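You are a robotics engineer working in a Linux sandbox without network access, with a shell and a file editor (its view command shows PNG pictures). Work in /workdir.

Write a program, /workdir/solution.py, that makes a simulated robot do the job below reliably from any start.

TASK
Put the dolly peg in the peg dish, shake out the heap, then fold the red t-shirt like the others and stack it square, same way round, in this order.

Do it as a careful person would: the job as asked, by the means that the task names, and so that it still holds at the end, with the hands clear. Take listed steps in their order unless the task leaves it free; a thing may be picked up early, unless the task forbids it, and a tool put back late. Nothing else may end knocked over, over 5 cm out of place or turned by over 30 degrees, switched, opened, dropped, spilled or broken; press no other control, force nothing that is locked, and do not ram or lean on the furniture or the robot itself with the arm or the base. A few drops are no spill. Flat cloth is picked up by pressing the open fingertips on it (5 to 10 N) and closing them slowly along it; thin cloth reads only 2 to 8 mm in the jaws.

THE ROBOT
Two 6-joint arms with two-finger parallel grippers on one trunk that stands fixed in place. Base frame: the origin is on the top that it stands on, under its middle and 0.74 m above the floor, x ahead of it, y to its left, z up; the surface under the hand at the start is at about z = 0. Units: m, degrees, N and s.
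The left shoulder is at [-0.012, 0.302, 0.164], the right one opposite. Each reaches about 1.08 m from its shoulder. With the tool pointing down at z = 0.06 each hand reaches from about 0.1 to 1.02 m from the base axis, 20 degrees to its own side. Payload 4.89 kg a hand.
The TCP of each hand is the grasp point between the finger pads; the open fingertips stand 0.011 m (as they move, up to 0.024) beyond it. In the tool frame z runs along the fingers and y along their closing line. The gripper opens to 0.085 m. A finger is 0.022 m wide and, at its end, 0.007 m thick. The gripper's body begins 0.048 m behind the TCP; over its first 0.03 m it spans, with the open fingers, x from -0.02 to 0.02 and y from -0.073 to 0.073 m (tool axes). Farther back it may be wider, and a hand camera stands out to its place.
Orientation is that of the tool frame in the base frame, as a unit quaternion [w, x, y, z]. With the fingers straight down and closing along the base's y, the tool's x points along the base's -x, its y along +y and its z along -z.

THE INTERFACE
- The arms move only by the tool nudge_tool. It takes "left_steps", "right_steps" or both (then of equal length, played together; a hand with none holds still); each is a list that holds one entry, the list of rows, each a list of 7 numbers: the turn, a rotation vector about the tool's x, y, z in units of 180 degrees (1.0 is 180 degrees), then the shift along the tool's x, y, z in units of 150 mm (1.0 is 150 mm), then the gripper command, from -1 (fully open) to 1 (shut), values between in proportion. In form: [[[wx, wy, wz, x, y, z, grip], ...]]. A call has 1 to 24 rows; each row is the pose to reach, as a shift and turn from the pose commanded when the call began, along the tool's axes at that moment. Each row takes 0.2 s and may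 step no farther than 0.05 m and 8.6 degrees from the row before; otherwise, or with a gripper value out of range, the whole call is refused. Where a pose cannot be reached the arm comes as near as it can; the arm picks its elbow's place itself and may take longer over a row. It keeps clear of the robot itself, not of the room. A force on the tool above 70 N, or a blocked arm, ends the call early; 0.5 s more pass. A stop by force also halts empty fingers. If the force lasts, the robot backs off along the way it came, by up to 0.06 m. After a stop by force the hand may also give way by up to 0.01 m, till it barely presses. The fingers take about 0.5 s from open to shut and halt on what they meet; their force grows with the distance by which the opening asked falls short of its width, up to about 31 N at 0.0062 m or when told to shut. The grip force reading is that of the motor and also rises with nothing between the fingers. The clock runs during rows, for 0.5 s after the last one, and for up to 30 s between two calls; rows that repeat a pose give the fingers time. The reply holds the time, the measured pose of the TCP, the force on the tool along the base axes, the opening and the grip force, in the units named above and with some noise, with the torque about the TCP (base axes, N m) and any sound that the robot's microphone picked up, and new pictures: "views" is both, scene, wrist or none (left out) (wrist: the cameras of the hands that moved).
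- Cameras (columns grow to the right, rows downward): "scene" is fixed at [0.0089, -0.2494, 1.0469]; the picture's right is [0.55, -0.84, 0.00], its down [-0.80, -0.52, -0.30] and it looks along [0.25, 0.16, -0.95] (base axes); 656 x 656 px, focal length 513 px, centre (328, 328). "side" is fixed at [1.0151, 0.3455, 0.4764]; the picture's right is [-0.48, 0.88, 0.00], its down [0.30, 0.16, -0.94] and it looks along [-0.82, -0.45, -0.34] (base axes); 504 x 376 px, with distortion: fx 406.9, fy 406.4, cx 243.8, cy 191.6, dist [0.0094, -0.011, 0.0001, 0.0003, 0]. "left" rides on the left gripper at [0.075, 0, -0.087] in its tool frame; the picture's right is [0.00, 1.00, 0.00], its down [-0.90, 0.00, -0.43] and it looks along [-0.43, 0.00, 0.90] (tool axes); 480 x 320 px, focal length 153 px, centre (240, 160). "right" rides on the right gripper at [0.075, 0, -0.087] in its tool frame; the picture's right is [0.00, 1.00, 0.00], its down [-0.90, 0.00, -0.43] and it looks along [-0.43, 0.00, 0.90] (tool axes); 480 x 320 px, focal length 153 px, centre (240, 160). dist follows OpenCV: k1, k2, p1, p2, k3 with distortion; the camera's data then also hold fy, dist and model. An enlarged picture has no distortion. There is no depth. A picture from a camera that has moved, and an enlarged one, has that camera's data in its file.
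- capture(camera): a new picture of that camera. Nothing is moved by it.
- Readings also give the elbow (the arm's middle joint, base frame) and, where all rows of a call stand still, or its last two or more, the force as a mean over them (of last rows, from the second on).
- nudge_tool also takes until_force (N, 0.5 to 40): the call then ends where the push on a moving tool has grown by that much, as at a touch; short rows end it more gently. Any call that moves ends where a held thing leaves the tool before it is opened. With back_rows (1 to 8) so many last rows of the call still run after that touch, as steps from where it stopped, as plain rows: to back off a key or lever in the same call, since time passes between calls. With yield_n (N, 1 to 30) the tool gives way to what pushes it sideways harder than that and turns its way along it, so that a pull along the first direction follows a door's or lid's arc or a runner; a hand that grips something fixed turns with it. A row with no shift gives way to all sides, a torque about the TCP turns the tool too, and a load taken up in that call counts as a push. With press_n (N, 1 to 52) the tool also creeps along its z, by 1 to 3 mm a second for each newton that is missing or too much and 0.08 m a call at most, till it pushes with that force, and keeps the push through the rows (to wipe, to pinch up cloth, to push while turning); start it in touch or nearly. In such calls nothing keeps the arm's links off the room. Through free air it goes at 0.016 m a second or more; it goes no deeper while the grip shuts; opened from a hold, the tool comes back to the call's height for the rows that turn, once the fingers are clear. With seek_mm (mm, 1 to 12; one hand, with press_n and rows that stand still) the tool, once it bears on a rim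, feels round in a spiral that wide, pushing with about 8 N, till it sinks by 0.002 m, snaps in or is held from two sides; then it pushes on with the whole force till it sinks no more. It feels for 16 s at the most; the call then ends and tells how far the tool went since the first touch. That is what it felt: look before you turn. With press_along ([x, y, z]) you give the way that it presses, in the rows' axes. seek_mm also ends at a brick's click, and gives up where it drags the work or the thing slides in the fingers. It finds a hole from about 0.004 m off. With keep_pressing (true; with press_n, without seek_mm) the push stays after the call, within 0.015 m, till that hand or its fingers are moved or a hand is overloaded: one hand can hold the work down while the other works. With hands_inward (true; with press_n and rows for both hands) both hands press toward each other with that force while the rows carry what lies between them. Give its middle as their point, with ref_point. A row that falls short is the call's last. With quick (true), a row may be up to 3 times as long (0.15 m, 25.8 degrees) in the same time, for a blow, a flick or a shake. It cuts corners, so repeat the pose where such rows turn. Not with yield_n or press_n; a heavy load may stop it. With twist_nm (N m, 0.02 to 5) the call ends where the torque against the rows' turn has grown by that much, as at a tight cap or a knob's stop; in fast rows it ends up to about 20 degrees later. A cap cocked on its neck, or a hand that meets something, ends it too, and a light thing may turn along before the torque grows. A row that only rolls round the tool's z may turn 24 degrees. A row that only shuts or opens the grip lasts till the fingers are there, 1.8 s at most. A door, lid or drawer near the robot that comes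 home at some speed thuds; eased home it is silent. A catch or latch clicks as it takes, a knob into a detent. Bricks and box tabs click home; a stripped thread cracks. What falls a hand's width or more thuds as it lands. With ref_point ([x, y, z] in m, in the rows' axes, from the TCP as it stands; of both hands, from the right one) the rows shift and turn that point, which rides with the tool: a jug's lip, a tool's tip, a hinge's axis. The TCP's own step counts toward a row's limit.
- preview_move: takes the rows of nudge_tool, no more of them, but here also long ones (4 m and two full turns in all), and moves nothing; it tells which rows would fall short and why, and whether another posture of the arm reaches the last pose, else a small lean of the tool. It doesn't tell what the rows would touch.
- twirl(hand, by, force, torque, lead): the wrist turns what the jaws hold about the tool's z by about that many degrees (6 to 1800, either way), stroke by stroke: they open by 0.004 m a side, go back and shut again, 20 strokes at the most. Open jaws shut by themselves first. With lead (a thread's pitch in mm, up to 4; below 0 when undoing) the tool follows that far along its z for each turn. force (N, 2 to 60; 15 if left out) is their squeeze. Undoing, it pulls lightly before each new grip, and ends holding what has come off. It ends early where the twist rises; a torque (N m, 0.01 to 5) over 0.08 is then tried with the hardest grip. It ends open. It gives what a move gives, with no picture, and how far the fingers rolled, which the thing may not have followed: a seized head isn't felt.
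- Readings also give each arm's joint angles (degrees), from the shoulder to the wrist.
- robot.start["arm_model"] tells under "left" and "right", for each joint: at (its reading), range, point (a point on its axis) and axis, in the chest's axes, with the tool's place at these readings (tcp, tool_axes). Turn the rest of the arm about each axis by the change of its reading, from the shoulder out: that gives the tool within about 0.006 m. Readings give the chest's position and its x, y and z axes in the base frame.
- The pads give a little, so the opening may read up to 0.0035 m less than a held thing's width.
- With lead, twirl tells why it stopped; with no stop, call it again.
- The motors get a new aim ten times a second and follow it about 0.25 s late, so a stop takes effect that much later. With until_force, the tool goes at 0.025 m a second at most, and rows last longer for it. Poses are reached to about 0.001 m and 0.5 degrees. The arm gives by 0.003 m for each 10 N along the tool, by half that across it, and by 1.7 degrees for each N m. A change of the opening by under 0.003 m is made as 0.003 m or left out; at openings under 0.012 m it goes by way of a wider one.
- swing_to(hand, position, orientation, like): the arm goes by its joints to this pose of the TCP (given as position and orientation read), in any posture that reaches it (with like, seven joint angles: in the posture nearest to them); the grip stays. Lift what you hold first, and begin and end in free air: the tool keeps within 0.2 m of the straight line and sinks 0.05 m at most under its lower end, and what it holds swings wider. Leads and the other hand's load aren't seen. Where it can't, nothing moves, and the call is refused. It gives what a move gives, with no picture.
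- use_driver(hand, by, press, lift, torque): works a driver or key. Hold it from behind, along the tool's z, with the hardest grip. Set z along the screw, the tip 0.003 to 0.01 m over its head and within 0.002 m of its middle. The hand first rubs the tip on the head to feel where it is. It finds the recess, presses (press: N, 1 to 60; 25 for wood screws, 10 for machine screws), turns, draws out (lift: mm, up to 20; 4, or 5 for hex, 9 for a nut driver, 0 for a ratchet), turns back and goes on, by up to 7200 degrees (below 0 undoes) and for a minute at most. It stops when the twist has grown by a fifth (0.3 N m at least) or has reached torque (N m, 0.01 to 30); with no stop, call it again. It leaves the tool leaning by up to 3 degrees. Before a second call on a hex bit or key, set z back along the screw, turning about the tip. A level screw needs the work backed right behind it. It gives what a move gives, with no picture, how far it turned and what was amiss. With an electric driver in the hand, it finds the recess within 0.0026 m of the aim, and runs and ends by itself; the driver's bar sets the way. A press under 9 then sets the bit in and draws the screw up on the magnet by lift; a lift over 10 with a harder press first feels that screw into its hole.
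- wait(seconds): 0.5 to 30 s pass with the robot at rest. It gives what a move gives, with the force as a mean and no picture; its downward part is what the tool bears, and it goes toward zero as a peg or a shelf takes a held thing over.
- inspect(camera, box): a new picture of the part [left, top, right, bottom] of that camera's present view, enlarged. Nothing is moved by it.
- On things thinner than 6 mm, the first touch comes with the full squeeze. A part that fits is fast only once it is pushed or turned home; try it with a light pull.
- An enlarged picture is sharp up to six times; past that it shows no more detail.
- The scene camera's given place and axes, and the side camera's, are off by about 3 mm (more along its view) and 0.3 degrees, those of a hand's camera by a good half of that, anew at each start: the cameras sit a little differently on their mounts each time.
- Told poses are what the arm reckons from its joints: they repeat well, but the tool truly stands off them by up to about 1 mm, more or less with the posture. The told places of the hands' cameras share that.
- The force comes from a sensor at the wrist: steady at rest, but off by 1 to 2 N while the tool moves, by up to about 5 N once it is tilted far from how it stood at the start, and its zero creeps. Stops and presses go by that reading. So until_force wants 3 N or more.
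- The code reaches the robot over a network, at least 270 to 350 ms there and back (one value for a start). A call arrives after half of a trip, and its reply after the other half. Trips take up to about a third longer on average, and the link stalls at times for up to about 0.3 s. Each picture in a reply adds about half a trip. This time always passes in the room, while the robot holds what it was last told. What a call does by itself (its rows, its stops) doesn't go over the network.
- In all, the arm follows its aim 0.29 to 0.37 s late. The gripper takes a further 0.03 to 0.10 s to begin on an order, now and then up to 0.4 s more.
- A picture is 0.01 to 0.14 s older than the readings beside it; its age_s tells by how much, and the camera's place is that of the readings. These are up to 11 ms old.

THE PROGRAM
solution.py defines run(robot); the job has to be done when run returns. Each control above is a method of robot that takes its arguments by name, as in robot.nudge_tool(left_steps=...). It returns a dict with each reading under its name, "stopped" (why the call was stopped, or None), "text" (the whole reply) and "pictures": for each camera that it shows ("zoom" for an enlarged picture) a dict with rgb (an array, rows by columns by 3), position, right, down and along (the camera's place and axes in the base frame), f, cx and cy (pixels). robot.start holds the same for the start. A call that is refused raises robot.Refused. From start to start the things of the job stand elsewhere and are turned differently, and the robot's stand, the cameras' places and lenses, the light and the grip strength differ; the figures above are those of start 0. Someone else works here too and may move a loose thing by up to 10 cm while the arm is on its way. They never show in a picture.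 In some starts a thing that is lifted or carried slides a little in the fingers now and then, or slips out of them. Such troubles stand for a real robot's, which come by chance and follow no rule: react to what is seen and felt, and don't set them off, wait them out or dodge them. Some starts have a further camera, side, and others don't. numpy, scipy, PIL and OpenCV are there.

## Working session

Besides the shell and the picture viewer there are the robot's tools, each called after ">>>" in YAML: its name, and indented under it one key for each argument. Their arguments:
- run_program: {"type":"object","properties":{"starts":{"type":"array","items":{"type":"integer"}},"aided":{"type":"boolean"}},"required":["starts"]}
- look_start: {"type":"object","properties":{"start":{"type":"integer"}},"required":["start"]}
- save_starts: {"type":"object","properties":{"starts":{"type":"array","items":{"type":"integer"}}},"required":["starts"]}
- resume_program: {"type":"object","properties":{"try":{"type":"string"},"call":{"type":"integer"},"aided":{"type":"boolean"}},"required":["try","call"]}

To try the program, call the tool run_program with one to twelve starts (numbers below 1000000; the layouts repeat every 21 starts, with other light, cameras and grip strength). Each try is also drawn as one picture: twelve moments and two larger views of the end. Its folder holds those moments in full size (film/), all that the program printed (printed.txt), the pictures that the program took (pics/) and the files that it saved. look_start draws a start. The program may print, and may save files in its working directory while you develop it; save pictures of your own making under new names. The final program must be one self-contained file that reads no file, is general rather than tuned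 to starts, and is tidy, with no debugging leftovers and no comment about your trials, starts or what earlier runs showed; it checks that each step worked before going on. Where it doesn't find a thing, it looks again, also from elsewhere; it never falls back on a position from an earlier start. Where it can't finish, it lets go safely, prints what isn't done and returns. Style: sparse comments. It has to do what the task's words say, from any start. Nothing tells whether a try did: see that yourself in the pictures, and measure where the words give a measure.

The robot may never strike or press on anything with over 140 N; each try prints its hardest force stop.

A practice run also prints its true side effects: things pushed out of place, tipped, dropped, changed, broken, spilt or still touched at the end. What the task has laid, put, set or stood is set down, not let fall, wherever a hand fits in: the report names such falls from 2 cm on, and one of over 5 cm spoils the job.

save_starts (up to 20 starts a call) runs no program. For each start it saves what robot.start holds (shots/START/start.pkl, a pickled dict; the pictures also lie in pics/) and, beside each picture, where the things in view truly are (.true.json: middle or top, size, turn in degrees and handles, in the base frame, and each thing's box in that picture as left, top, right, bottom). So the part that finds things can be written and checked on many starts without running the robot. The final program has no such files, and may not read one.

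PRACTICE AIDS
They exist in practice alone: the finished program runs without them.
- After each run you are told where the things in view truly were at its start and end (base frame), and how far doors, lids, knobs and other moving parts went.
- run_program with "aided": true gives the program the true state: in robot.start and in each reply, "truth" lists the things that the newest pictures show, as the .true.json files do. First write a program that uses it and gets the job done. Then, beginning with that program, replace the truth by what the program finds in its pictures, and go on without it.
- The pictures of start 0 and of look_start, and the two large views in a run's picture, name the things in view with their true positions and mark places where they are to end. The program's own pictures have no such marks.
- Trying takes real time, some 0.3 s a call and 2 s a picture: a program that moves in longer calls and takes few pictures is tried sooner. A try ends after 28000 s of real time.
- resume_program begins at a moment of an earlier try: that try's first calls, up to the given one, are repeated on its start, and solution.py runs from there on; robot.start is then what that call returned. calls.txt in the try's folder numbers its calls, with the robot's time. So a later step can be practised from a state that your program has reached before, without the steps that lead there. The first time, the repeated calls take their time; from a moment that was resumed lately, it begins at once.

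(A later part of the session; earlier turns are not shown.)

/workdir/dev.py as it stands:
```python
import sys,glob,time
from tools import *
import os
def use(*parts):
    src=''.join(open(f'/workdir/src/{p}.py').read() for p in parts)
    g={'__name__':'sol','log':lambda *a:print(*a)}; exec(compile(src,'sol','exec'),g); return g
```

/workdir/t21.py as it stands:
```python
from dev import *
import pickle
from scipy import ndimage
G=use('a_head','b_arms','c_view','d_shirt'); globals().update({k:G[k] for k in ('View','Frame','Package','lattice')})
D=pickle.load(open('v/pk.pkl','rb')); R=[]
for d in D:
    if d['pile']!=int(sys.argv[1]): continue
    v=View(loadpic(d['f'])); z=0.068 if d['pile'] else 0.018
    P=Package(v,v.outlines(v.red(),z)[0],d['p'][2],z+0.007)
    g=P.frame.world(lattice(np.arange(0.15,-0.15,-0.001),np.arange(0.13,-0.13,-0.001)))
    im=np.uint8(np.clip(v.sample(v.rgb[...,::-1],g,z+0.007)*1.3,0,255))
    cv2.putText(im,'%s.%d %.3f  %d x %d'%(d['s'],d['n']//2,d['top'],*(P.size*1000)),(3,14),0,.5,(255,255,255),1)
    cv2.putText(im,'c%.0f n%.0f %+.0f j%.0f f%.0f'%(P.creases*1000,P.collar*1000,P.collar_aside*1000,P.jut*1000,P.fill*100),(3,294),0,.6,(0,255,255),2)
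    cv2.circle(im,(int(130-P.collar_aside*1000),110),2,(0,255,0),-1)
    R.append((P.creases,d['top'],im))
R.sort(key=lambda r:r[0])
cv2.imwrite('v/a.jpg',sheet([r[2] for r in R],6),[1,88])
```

View /workdir/v/a.jpg

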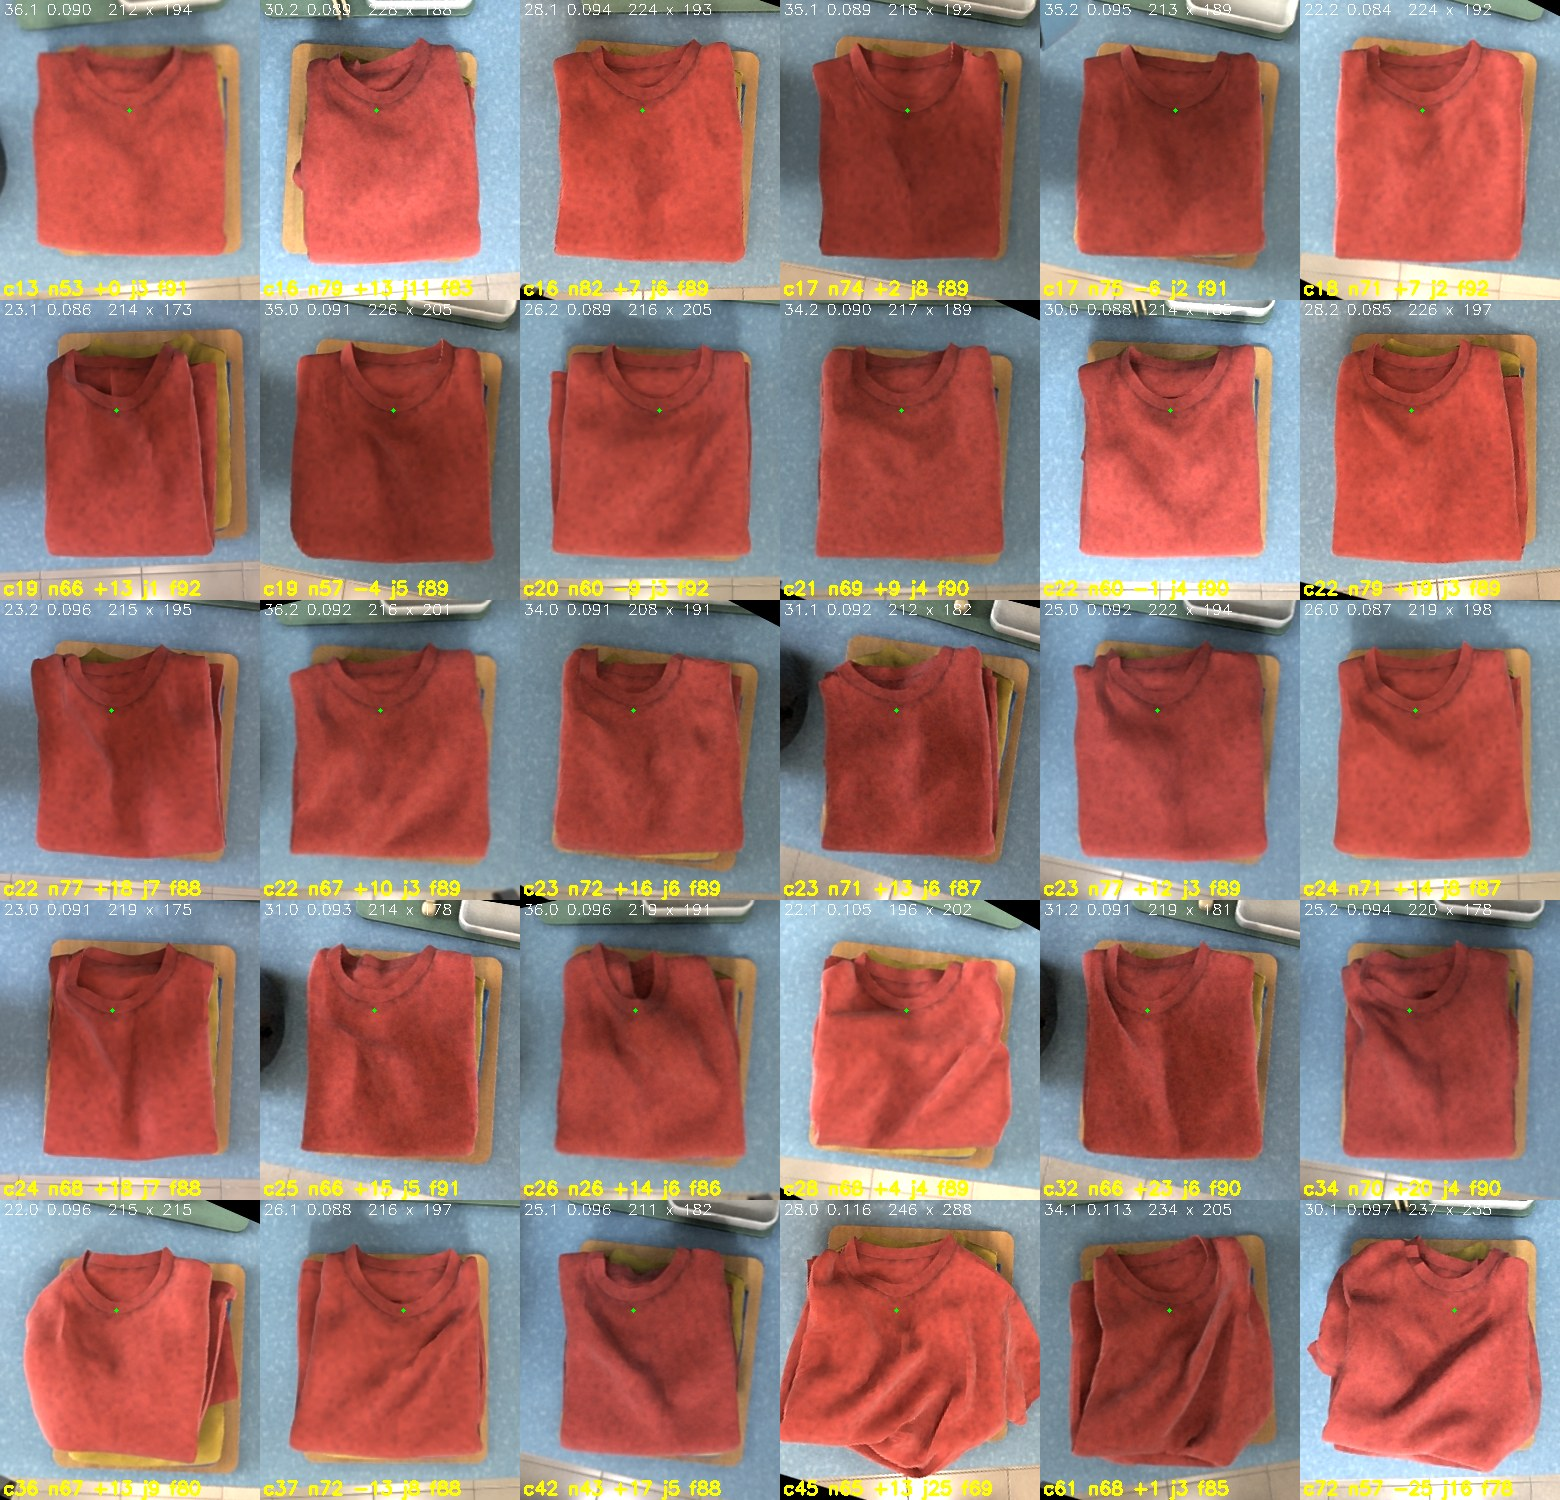

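```bash
cd /workdir && python3 t21.py 0
```

```text
(no output)
```

View /workdir/v/a.jpg

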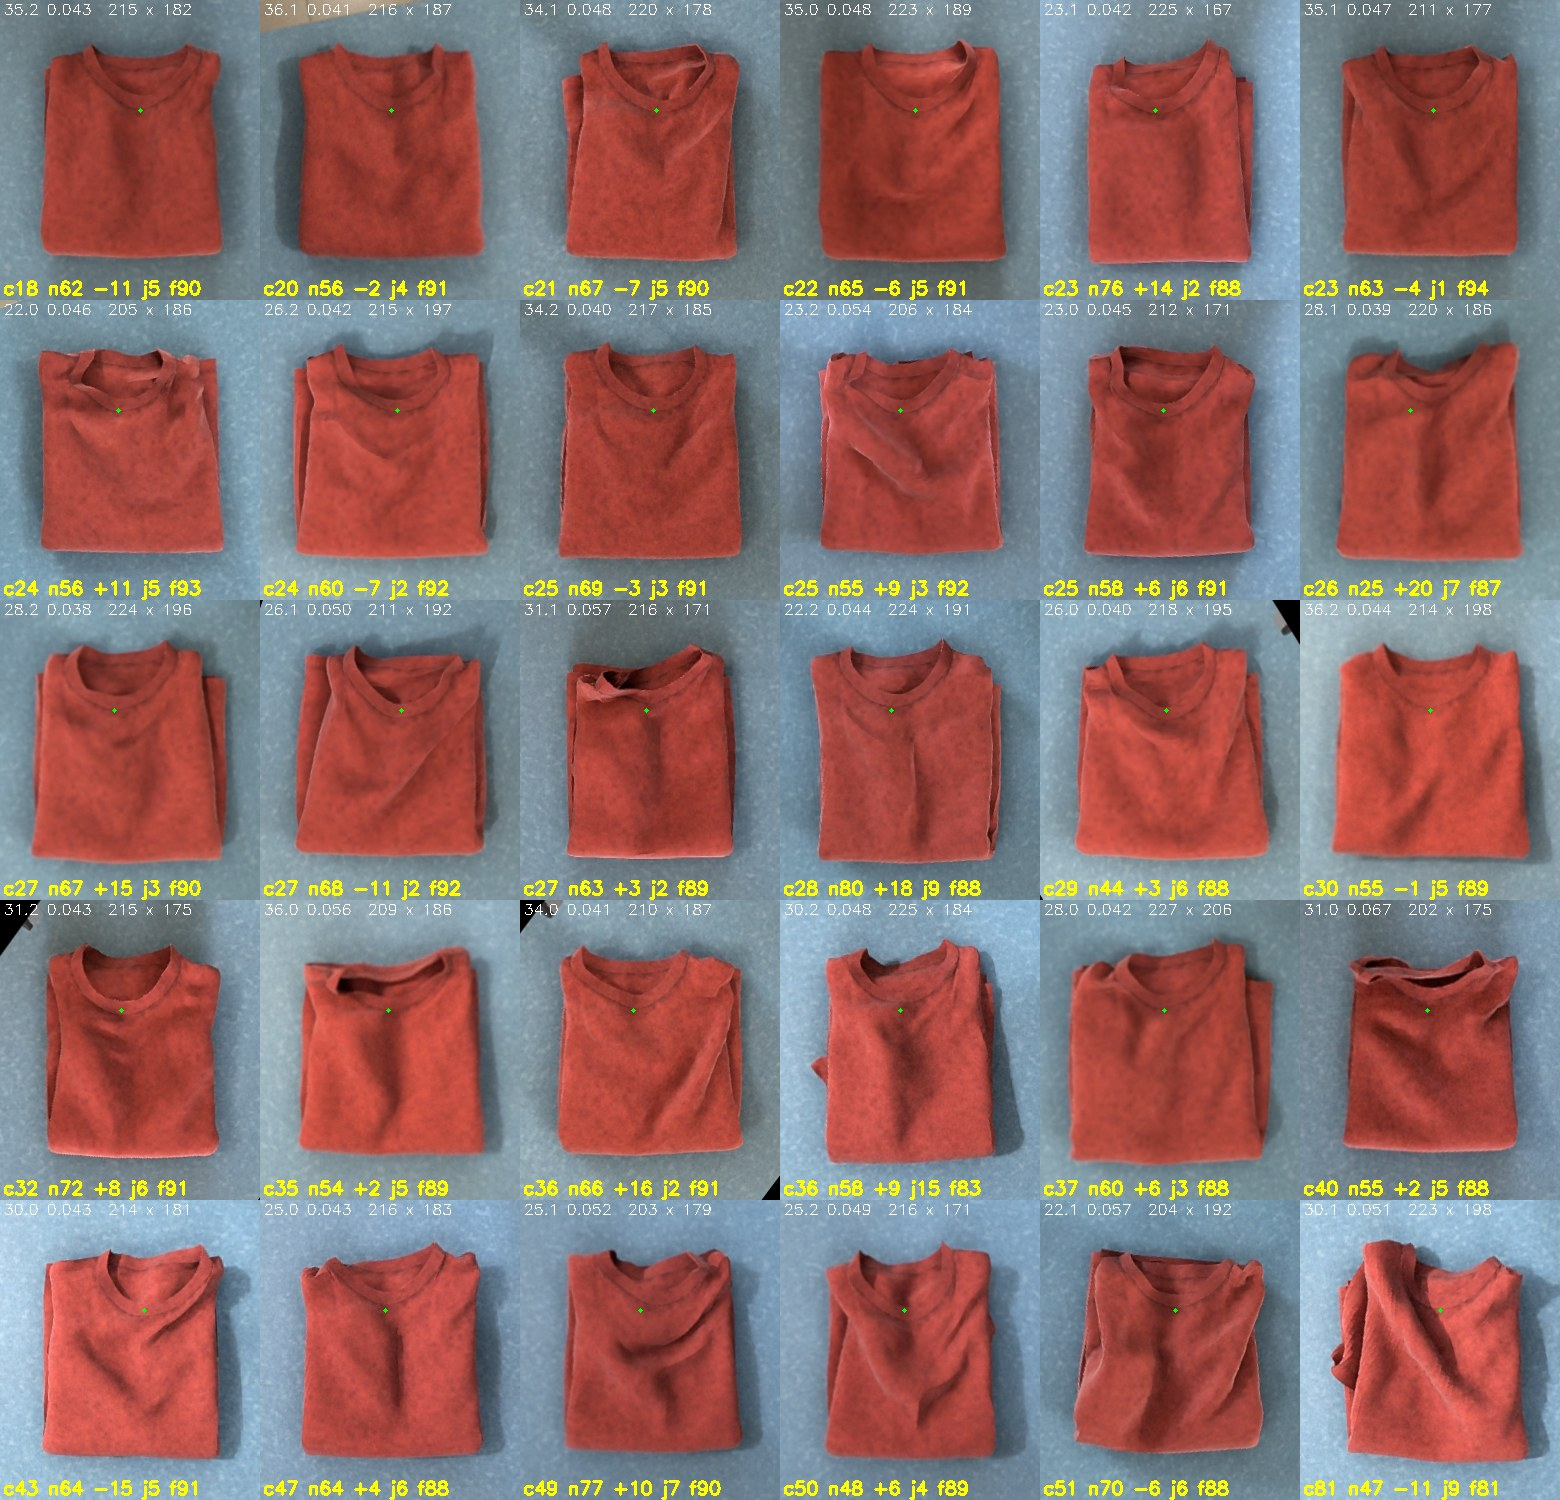

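```bash
cd /workdir && for s in 22 23 25 26 28 30 31 34 35 36; do echo "== $s $(grep -m1 '   pile' runs/019_start$s/log.txt | cut -c1-30)"; grep -E "^stack|laid|RESULT" runs/019_start$s/log.txt | paste - - - | cut -c1-220; done
```

```text
== 22    pile [ 0.556 -0.205] 2 [0.2
stack [0.505 0.403] -21 width 0.141 along 0.053	   laid {'left': [2.0, 0.0, -10.0], 'right': [2.0, -0.0, 10.0]}	RESULT [0.016 0.014] 1 [-0.012  0.026]
stack [0.284 0.136] 128 width 0.143 along 0.052	   laid {'left': [1.0, 0.0, -10.0], 'right': [1.0, -0.0, 10.0]}	RESULT [ 0.008 -0.003] 6 [-0.032  0.012]
stack [0.28  0.088] 131 width 0.153 along 0.062	   laid {'left': [2.0, 0.0, -10.0], 'right': [2.0, -0.0, 10.0]}	RESULT [-0.003  0.002] 4 [-0.004  0.003]
== 23    pile [ 0.291 -0.194] 135 [0
stack [0.471 0.034] 156 width 0.129 along 0.056	   laid {'left': [-45.0, -13.0, -17.0], 'right': [-45.0, -15.0, 15.0]}	RESULT [-0.004  0.004] 1 [-0.007 -0.013]
stack [0.487 0.036] 155 width 0.129 along 0.063	   laid {'left': [-45.0, -13.0, -17.0], 'right': [-45.0, -17.0, 17.0]}	RESULT [-0.014  0.019] -3 [-0.013 -0.016]
stack [0.454 0.277] 56 width 0.141 along 0.053	   laid {'left': [-44.0, -12.0, -17.0], 'right': [-44.0, -1.0, -2.0]}	RESULT [-0.     0.005] 3 [-0.011  0.007]
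== 25    pile [ 0.252 -0.235] 143 [0
stack [0.38  0.049] 137 width 0.140 along 0.058	   laid {'left': [-37.0, -17.0, -28.0], 'right': [-37.0, -17.0, -5.0]}	RESULT [0.005 0.003] 4 [-0.004  0.005]
stack [0.382 0.087] 136 width 0.130 along 0.052	   laid {'left': [-37.0, -18.0, -28.0], 'right': [-37.0, -21.0, 1.0]}	RESULT [0.004 0.004] 5 [-0.016 -0.005]
stack [0.366 0.071] 135 width 0.124 along 0.058	   laid {'left': [-37.0, -18.0, -28.0], 'right': [-37.0, -22.0, 2.0]}	RESULT [0.002 0.001] 1 [-0.006 -0.01 ]
== 26    pile [0.392 0.046] 134 [0.2
stack [0.478 0.508] 65 width 0.144 along 0.059	   laid {'left': [-46.0, -7.0, -7.0], 'right': [-46.0, 7.0, 7.0]}	RESULT [0.003 0.003] -2 [-0.01   0.009]
stack [0.5   0.502] 71 width 0.146 along 0.056	   laid {'left': [-46.0, -7.0, -7.0], 'right': [-46.0, 7.0, 7.0]}	RESULT [0.008 0.001] -1 [-0.012  0.008]
stack [0.493 0.514] 64 width 0.157 along 0.058	   laid {'left': [-47.0, -7.0, -7.0], 'right': [-47.0, 7.0, 7.0]}	RESULT [ 0.002 -0.001] 1 [-0.012  0.016]
== 28    pile [ 0.58  -0.179] 176 [0
stack [0.248 0.12 ] 131 width 0.166 along 0.064	   laid {'left': [-4.0, -1.0, -10.0], 'right': [-4.0, 1.0, 10.0]}	RESULT [-0.018  0.002] 1 [0.016 0.097]
stack [0.378 0.312] 68 width 0.134 along 0.060	   laid {'left': [-4.0, -6.0, -19.0], 'right': [-4.0, 1.0, 10.0]}	RESULT [-0.001  0.005] 3 [-0.006  0.002]
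stack [0.258 0.13 ] 129 width 0.154 along 0.062	   laid {'left': [-4.0, -1.0, -10.0], 'right': [-4.0, 1.0, 10.0]}	RESULT [-0.013  0.008] -1 [-0.004  0.006]
== 30    pile [ 0.284 -0.19 ] 134 [0
stack [0.413 0.056] 141 width 0.138 along 0.057	   laid {'left': [-46.0, -13.0, -17.0], 'right': [-46.0, -14.0, 11.0]}	RESULT [-0.001 -0.   ] 1 [-0.015 -0.006]
stack [0.392 0.083] 129 width 0.146 along 0.062	   laid {'left': [-46.0, -13.0, -16.0], 'right': [-46.0, -7.0, 2.0]}	RESULT [-0.005  0.006] 0 [0.008 0.045]
stack [0.372 0.09 ] 131 width 0.130 along 0.063	   laid {'left': [-53.0, -8.0, -29.0], 'right': [-53.0, -4.0, 4.0]}	RESULT [ 0.003 -0.006] 4 [-0.002 -0.003]
== 31    pile [ 0.213 -0.263] 145 [0
stack [0.378 0.083] 134 width 0.122 along 0.051	   laid {'left': [-35.0, -29.0, -37.0], 'right': [-35.0, -4.0, -24.0]}	RESULT [0.007 0.003] 2 [-0.011 -0.009]
stack [0.385 0.046] 139 width 0.130 along 0.058	   laid {'left': [-35.0, -29.0, -37.0], 'right': [-35.0, -2.0, -25.0]}	RESULT [-0.001  0.003] 7 [-0.015 -0.006]
stack [0.366 0.08 ] 132 width 0.138 along 0.058	   laid {'left': [-36.0, -29.0, -37.0], 'right': [-36.0, -17.0, -21.0]}	RESULT [0.001 0.003] 4 [-0.007 -0.008]
== 34    pile [ 0.587 -0.231] 177 [0
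stack [0.332 0.133] 134 width 0.143 along 0.055	   laid {'left': [-3.0, -1.0, -10.0], 'right': [-3.0, 1.0, 10.0]}	RESULT [0.006 0.001] 6 [-0.02   0.002]
stack [0.353 0.093] 138 width 0.139 along 0.060	   laid {'left': [-3.0, -1.0, -10.0], 'right': [-3.0, 1.0, 10.0]}	RESULT [-0.005  0.004] -5 [0.006 0.017]
stack [0.343 0.108] 135 width 0.136 along 0.059	   laid {'left': [-3.0, 5.0, -20.0], 'right': [-3.0, 1.0, 10.0]}	RESULT [ 0.004 -0.   ] 2 [-0.01   0.001]
== 35    pile [ 0.252 -0.228] 142 [0
stack [0.372 0.072] 133 width 0.145 along 0.062	   laid {'left': [-38.0, -18.0, -28.0], 'right': [-38.0, -16.0, -7.0]}	RESULT [0.002 0.004] 3 [0.001 0.018]
stack [0.382 0.058] 137 width 0.141 along 0.056	   laid {'left': [-38.0, -18.0, -28.0], 'right': [-38.0, -16.0, -6.0]}	RESULT [-0.002  0.003] 4 [-0.007  0.006]
stack [0.383 0.056] 133 width 0.133 along 0.058	   laid {'left': [-38.0, -6.0, -31.0], 'right': [-38.0, -21.0, 1.0]}	RESULT [0.    0.005] 6 [-0.012  0.002]
== 36    pile [ 0.226 -0.248] 133 [0
stack [0.384 0.057] 139 width 0.139 along 0.055	   laid {'left': [-47.0, -19.0, -27.0], 'right': [-47.0, -13.0, -13.0]}	RESULT [ 0.009 -0.001] 4 [-0.009  0.004]
stack [0.673 0.253] 124 width 0.139 along 0.058	   laid {'left': [-47.0, -1.0, -29.0], 'right': [133.0, -27.0, -18.0]}	RESULT [-0.002  0.013] -2 [-0.017  0.005]
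stack [0.391 0.03 ] 148 width 0.145 along 0.057	   laid {'left': [-47.0, -19.0, -27.0], 'right': [-47.0, -13.0, -13.0]}	RESULT [0.006 0.002] 3 [-0.012  0.012]
```

```bash
cd /workdir && for d in runs/015_start*; do echo "== $d"; grep -E "dish score|peg score|peg down|peg grasp" $d/log.txt | sed 's/score //; s/   //' | cut -c1-70 | tr '\n' '|'; echo; done
```

```text
== runs/015_start0
dish 0.33 [0.311 0.088] 90.0|dish 0.55 [0.313 0.091] 90.0|peg 0.09 [0.286 0.074] 95.0|peg 0.23 [0.32  0.224] 128.0|peg 0.37 [0.32  0.231] 127.0|peg grasp [  0.32    0.231   0.009 -53.      0.      0.      0.034] 0.|dish 0.53 [0.313 0.091] 90.0|peg down [  0.315   0.09    0.012 -90.      0.      0.      0.   ] 0.0|dish 0.52 [0.314 0.09 ] 90.0|peg 0.27 [0.319 0.092] 90.0|
== runs/015_start1
dish 0.44 [ 0.311 -0.206] 61.0|dish 0.69 [ 0.308 -0.205] 62.0|peg 0.07 [ 0.338 -0.163] 133.0|peg 0.31 [ 0.306 -0.327] 154.0|peg 0.36 [ 0.31  -0.331] 151.0|peg grasp [  0.31   -0.331   0.009 -29.      0.      0.      0.034] 0.|dish 0.49 [ 0.31  -0.206] 63.0|peg down [   0.31    -0.206    0.012 -117.       0.       0.       0. |dish 0.65 [ 0.309 -0.205] 62.0|peg 0.25 [ 0.311 -0.204] 63.0|
== runs/015_start10
dish 0.44 [ 0.148 -0.059] 44.0|dish 0.70 [ 0.145 -0.058] 45.0|peg 0.09 [ 0.151 -0.089] 53.0|peg 0.27 [ 0.063 -0.113] 133.0|peg 0.30 [ 0.061 -0.109] 134.0|peg grasp [  0.061  -0.108   0.009 133.994   0.15    0.061   0.034] 0.|dish 0.57 [ 0.146 -0.056] 45.0|peg down [ 0.146 -0.057  0.012 45.     0.063 -0.149  0.   ] 0.016|dish 0.53 [ 0.148 -0.056] 45.0|peg 0.27 [ 0.146 -0.055] 46.0|
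== runs/015_start12
dish 0.37 [ 0.2   -0.019] 34.0|dish 0.56 [ 0.199 -0.022] 34.0|peg 0.06 [ 0.201 -0.021] 157.0|peg 0.37 [ 0.011 -0.147] 156.0|peg 0.41 [ 0.011 -0.153] 155.0|peg grasp [  0.009  -0.153   0.004 -25.     13.595  -6.339   0.034] 0.|dish 0.53 [ 0.198 -0.023] 34.0|peg down [ 0.193 -0.026  0.016 34.    12.436  8.388  0.   ] 0.016|dish 0.57 [ 0.201 -0.022] 33.0|peg 0.23 [ 0.197 -0.023] 32.0|
== runs/015_start14
dish 0.44 [ 0.14  -0.062] 45.0|dish 0.52 [ 0.134 -0.058] 45.0|peg 0.09 [ 0.119 -0.076] 177.0|peg 0.25 [ 0.007 -0.179] 67.0|peg 0.27 [ 0.005 -0.169] 69.0|peg grasp [  0.007  -0.165   0.012  69.     -5.376 -14.004   0.034] 0.|dish 0.53 [ 0.134 -0.058] 45.0|peg down [  0.14   -0.052   0.015  45.    -10.607 -10.607   0.   ] 0.0|dish 0.46 [ 0.134 -0.059] 45.0|peg 0.18 [ 0.129 -0.063] 44.0|
== runs/015_start17
dish 0.31 [ 0.167 -0.034] 42.0|dish 0.53 [ 0.16  -0.032] 42.0|peg 0.09 [ 0.174 -0.018] 91.0|peg 0.26 [ 0.06  -0.099] 73.0|peg 0.37 [ 0.054 -0.094] 74.0|peg grasp [ 0.055 -0.094  0.011 74.    -4.806  1.378  0.034] 0.016|dish 0.54 [ 0.159 -0.032] 42.0|peg down [ 0.161 -0.033  0.014 42.    -3.346  3.716  0.   ] 0.016|dish 0.51 [ 0.16  -0.033] 42.0|peg 0.24 [ 0.159 -0.034] 43.0|
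== runs/015_start2
dish 0.41 [0.224 0.05 ] 41.0|dish 0.60 [0.23  0.048] 42.0|peg 0.10 [0.22  0.038] 172.0|peg 0.33 [ 0.098 -0.081] 45.0|peg 0.32 [ 0.105 -0.078] 44.0|peg grasp [ 0.105 -0.079  0.011 44.    -3.473  3.597  0.034] 0.0158|dish 0.56 [0.228 0.052] 42.0|peg down [ 0.229  0.051  0.015 42.    -3.346  3.716  0.   ] 0.0158|dish 0.51 [0.228 0.052] 42.0|peg 0.24 [0.225 0.049] 42.0|
== runs/015_start20
dish 0.20 [0.337 0.223] 49.0|dish 0.58 [0.34  0.224] 49.0|peg 0.09 [0.351 0.196] 54.0|peg 0.34 [0.204 0.115] 67.0|peg 0.39 [0.209 0.118] 67.0|peg grasp [ 0.209  0.117  0.01  67.     0.     0.     0.034] 0.0159|dish 0.55 [0.343 0.226] 49.0|peg down [ 0.343  0.226  0.014 49.     0.     0.     0.   ] 0.0159|dish 0.51 [0.343 0.226] 49.0|peg 0.26 [0.345 0.225] 49.0|
== runs/015_start3
dish 0.46 [ 0.394 -0.164] 96.0|dish 0.59 [ 0.382 -0.177] 96.0|peg 0.11 [ 0.383 -0.184] 147.0|peg 0.30 [ 0.406 -0.297] 105.0|peg 0.39 [ 0.396 -0.307] 104.0|peg grasp [  0.396  -0.308   0.009 -76.      0.      0.      0.034] 0.|dish 0.56 [ 0.382 -0.176] 96.0|peg down [  0.381  -0.176   0.012 -84.      0.      0.      0.   ] 0.0|dish 0.53 [ 0.383 -0.176] 96.0|peg 0.27 [ 0.382 -0.175] 96.0|
== runs/015_start5
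dish 0.12 [0.277 0.272] 112.0|dish 0.47 [0.269 0.273] 113.0|dish 0.47 [0.27  0.276] 113.0|peg 0.09 [0.236 0.28 ] 104.0|peg 0.16 [0.139 0.1  ] 94.0|peg 0.44 [0.132 0.12 ] 92.0|peg 0.56 [0.134 0.116] 93.0|peg grasp [ 0.135  0.117  0.001 93.     0.     0.     0.034] 0.0|dish 0.50 [0.271 0.274] 112.0|peg 0.08 [0.289 0.22 ] 23.0|peg 0.18 [0.048 0.13 ] 93.0|peg 0.54 [0.045 0.135] 102.0|peg grasp [  0.046   0.134   0.004 -78.     -3.119  14.672   0.034] 0.|dish 0.47 [0.269 0.275] 113.0|peg down [  0.273   0.27    0.016 -67.     -5.861  13.808   0.   ] 0.0|dish 0.43 [0.269 0.275] 113.0|peg 0.14 [0.275 0.259] 119.0|peg 0.12 [0.269 0.291] 118.0|peg 0.17 [0.269 0.277] 113.0|peg 0.07 [-0.008  0.035] 12.0|peg 0.24 [0.271 0.272] 113.0|peg 0.17 [0.28  0.251] 106.0|peg grasp [  0.282   0.252   0.027 -74.      0.      0.      0.034] 0.|dish 0.46 [0.271 0.273] 113.0|peg down [  0.273   0.276   0.034 -67.      0.      0.      0.   ] 0.0|dish 0.49 [0.27  0.276] 112.0|peg down [  0.277   0.268   0.028 -68.      0.      0.      0.   ] 0.0|dish 0.47 [0.27  0.277] 112.0|peg down [  0.268   0.29    0.034 -68.      0.      0.      0.   ] 0.0|dish 0.47 [0.27  0.278] 112.0|peg down [  0.281   0.26    0.026 -68.      0.      0.      0.   ] 0.0|dish 0.61 [0.27  0.277] 112.0|peg 0.19 [0.273 0.279] 107.0|
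== runs/015_start6
dish 0.35 [ 0.413 -0.185] 91.0|dish 0.51 [ 0.404 -0.177] 91.0|peg 0.09 [ 0.405 -0.152] 140.0|peg 0.29 [ 0.441 -0.36 ] 94.0|peg 0.42 [ 0.433 -0.354] 95.0|peg grasp [  0.433  -0.354   0.009 -85.      0.      0.      0.034] 0.|dish 0.48 [ 0.405 -0.178] 92.0|peg down [  0.405  -0.178   0.012 -88.      0.      0.      0.   ] 0.0|dish 0.47 [ 0.405 -0.178] 91.0|peg 0.26 [ 0.403 -0.178] 92.0|
== runs/015_start8
dish 0.44 [ 0.236 -0.122] 89.0|dish 0.59 [ 0.236 -0.126] 89.0|peg 0.09 [ 0.265 -0.108] 94.0|peg 0.10 [ 0.22  -0.102] 110.0|peg 0.33 [ 0.234 -0.261] 98.0|peg 0.39 [ 0.234 -0.261] 98.0|peg grasp [  0.235  -0.261   0.009 -82.      0.      0.      0.034] 0.|dish 0.64 [ 0.235 -0.129] 89.0|peg down [  0.236  -0.13    0.013 -91.      0.      0.      0.   ] 0.0|dish 0.59 [ 0.235 -0.129] 89.0|peg 0.24 [ 0.233 -0.129] 89.0|
```

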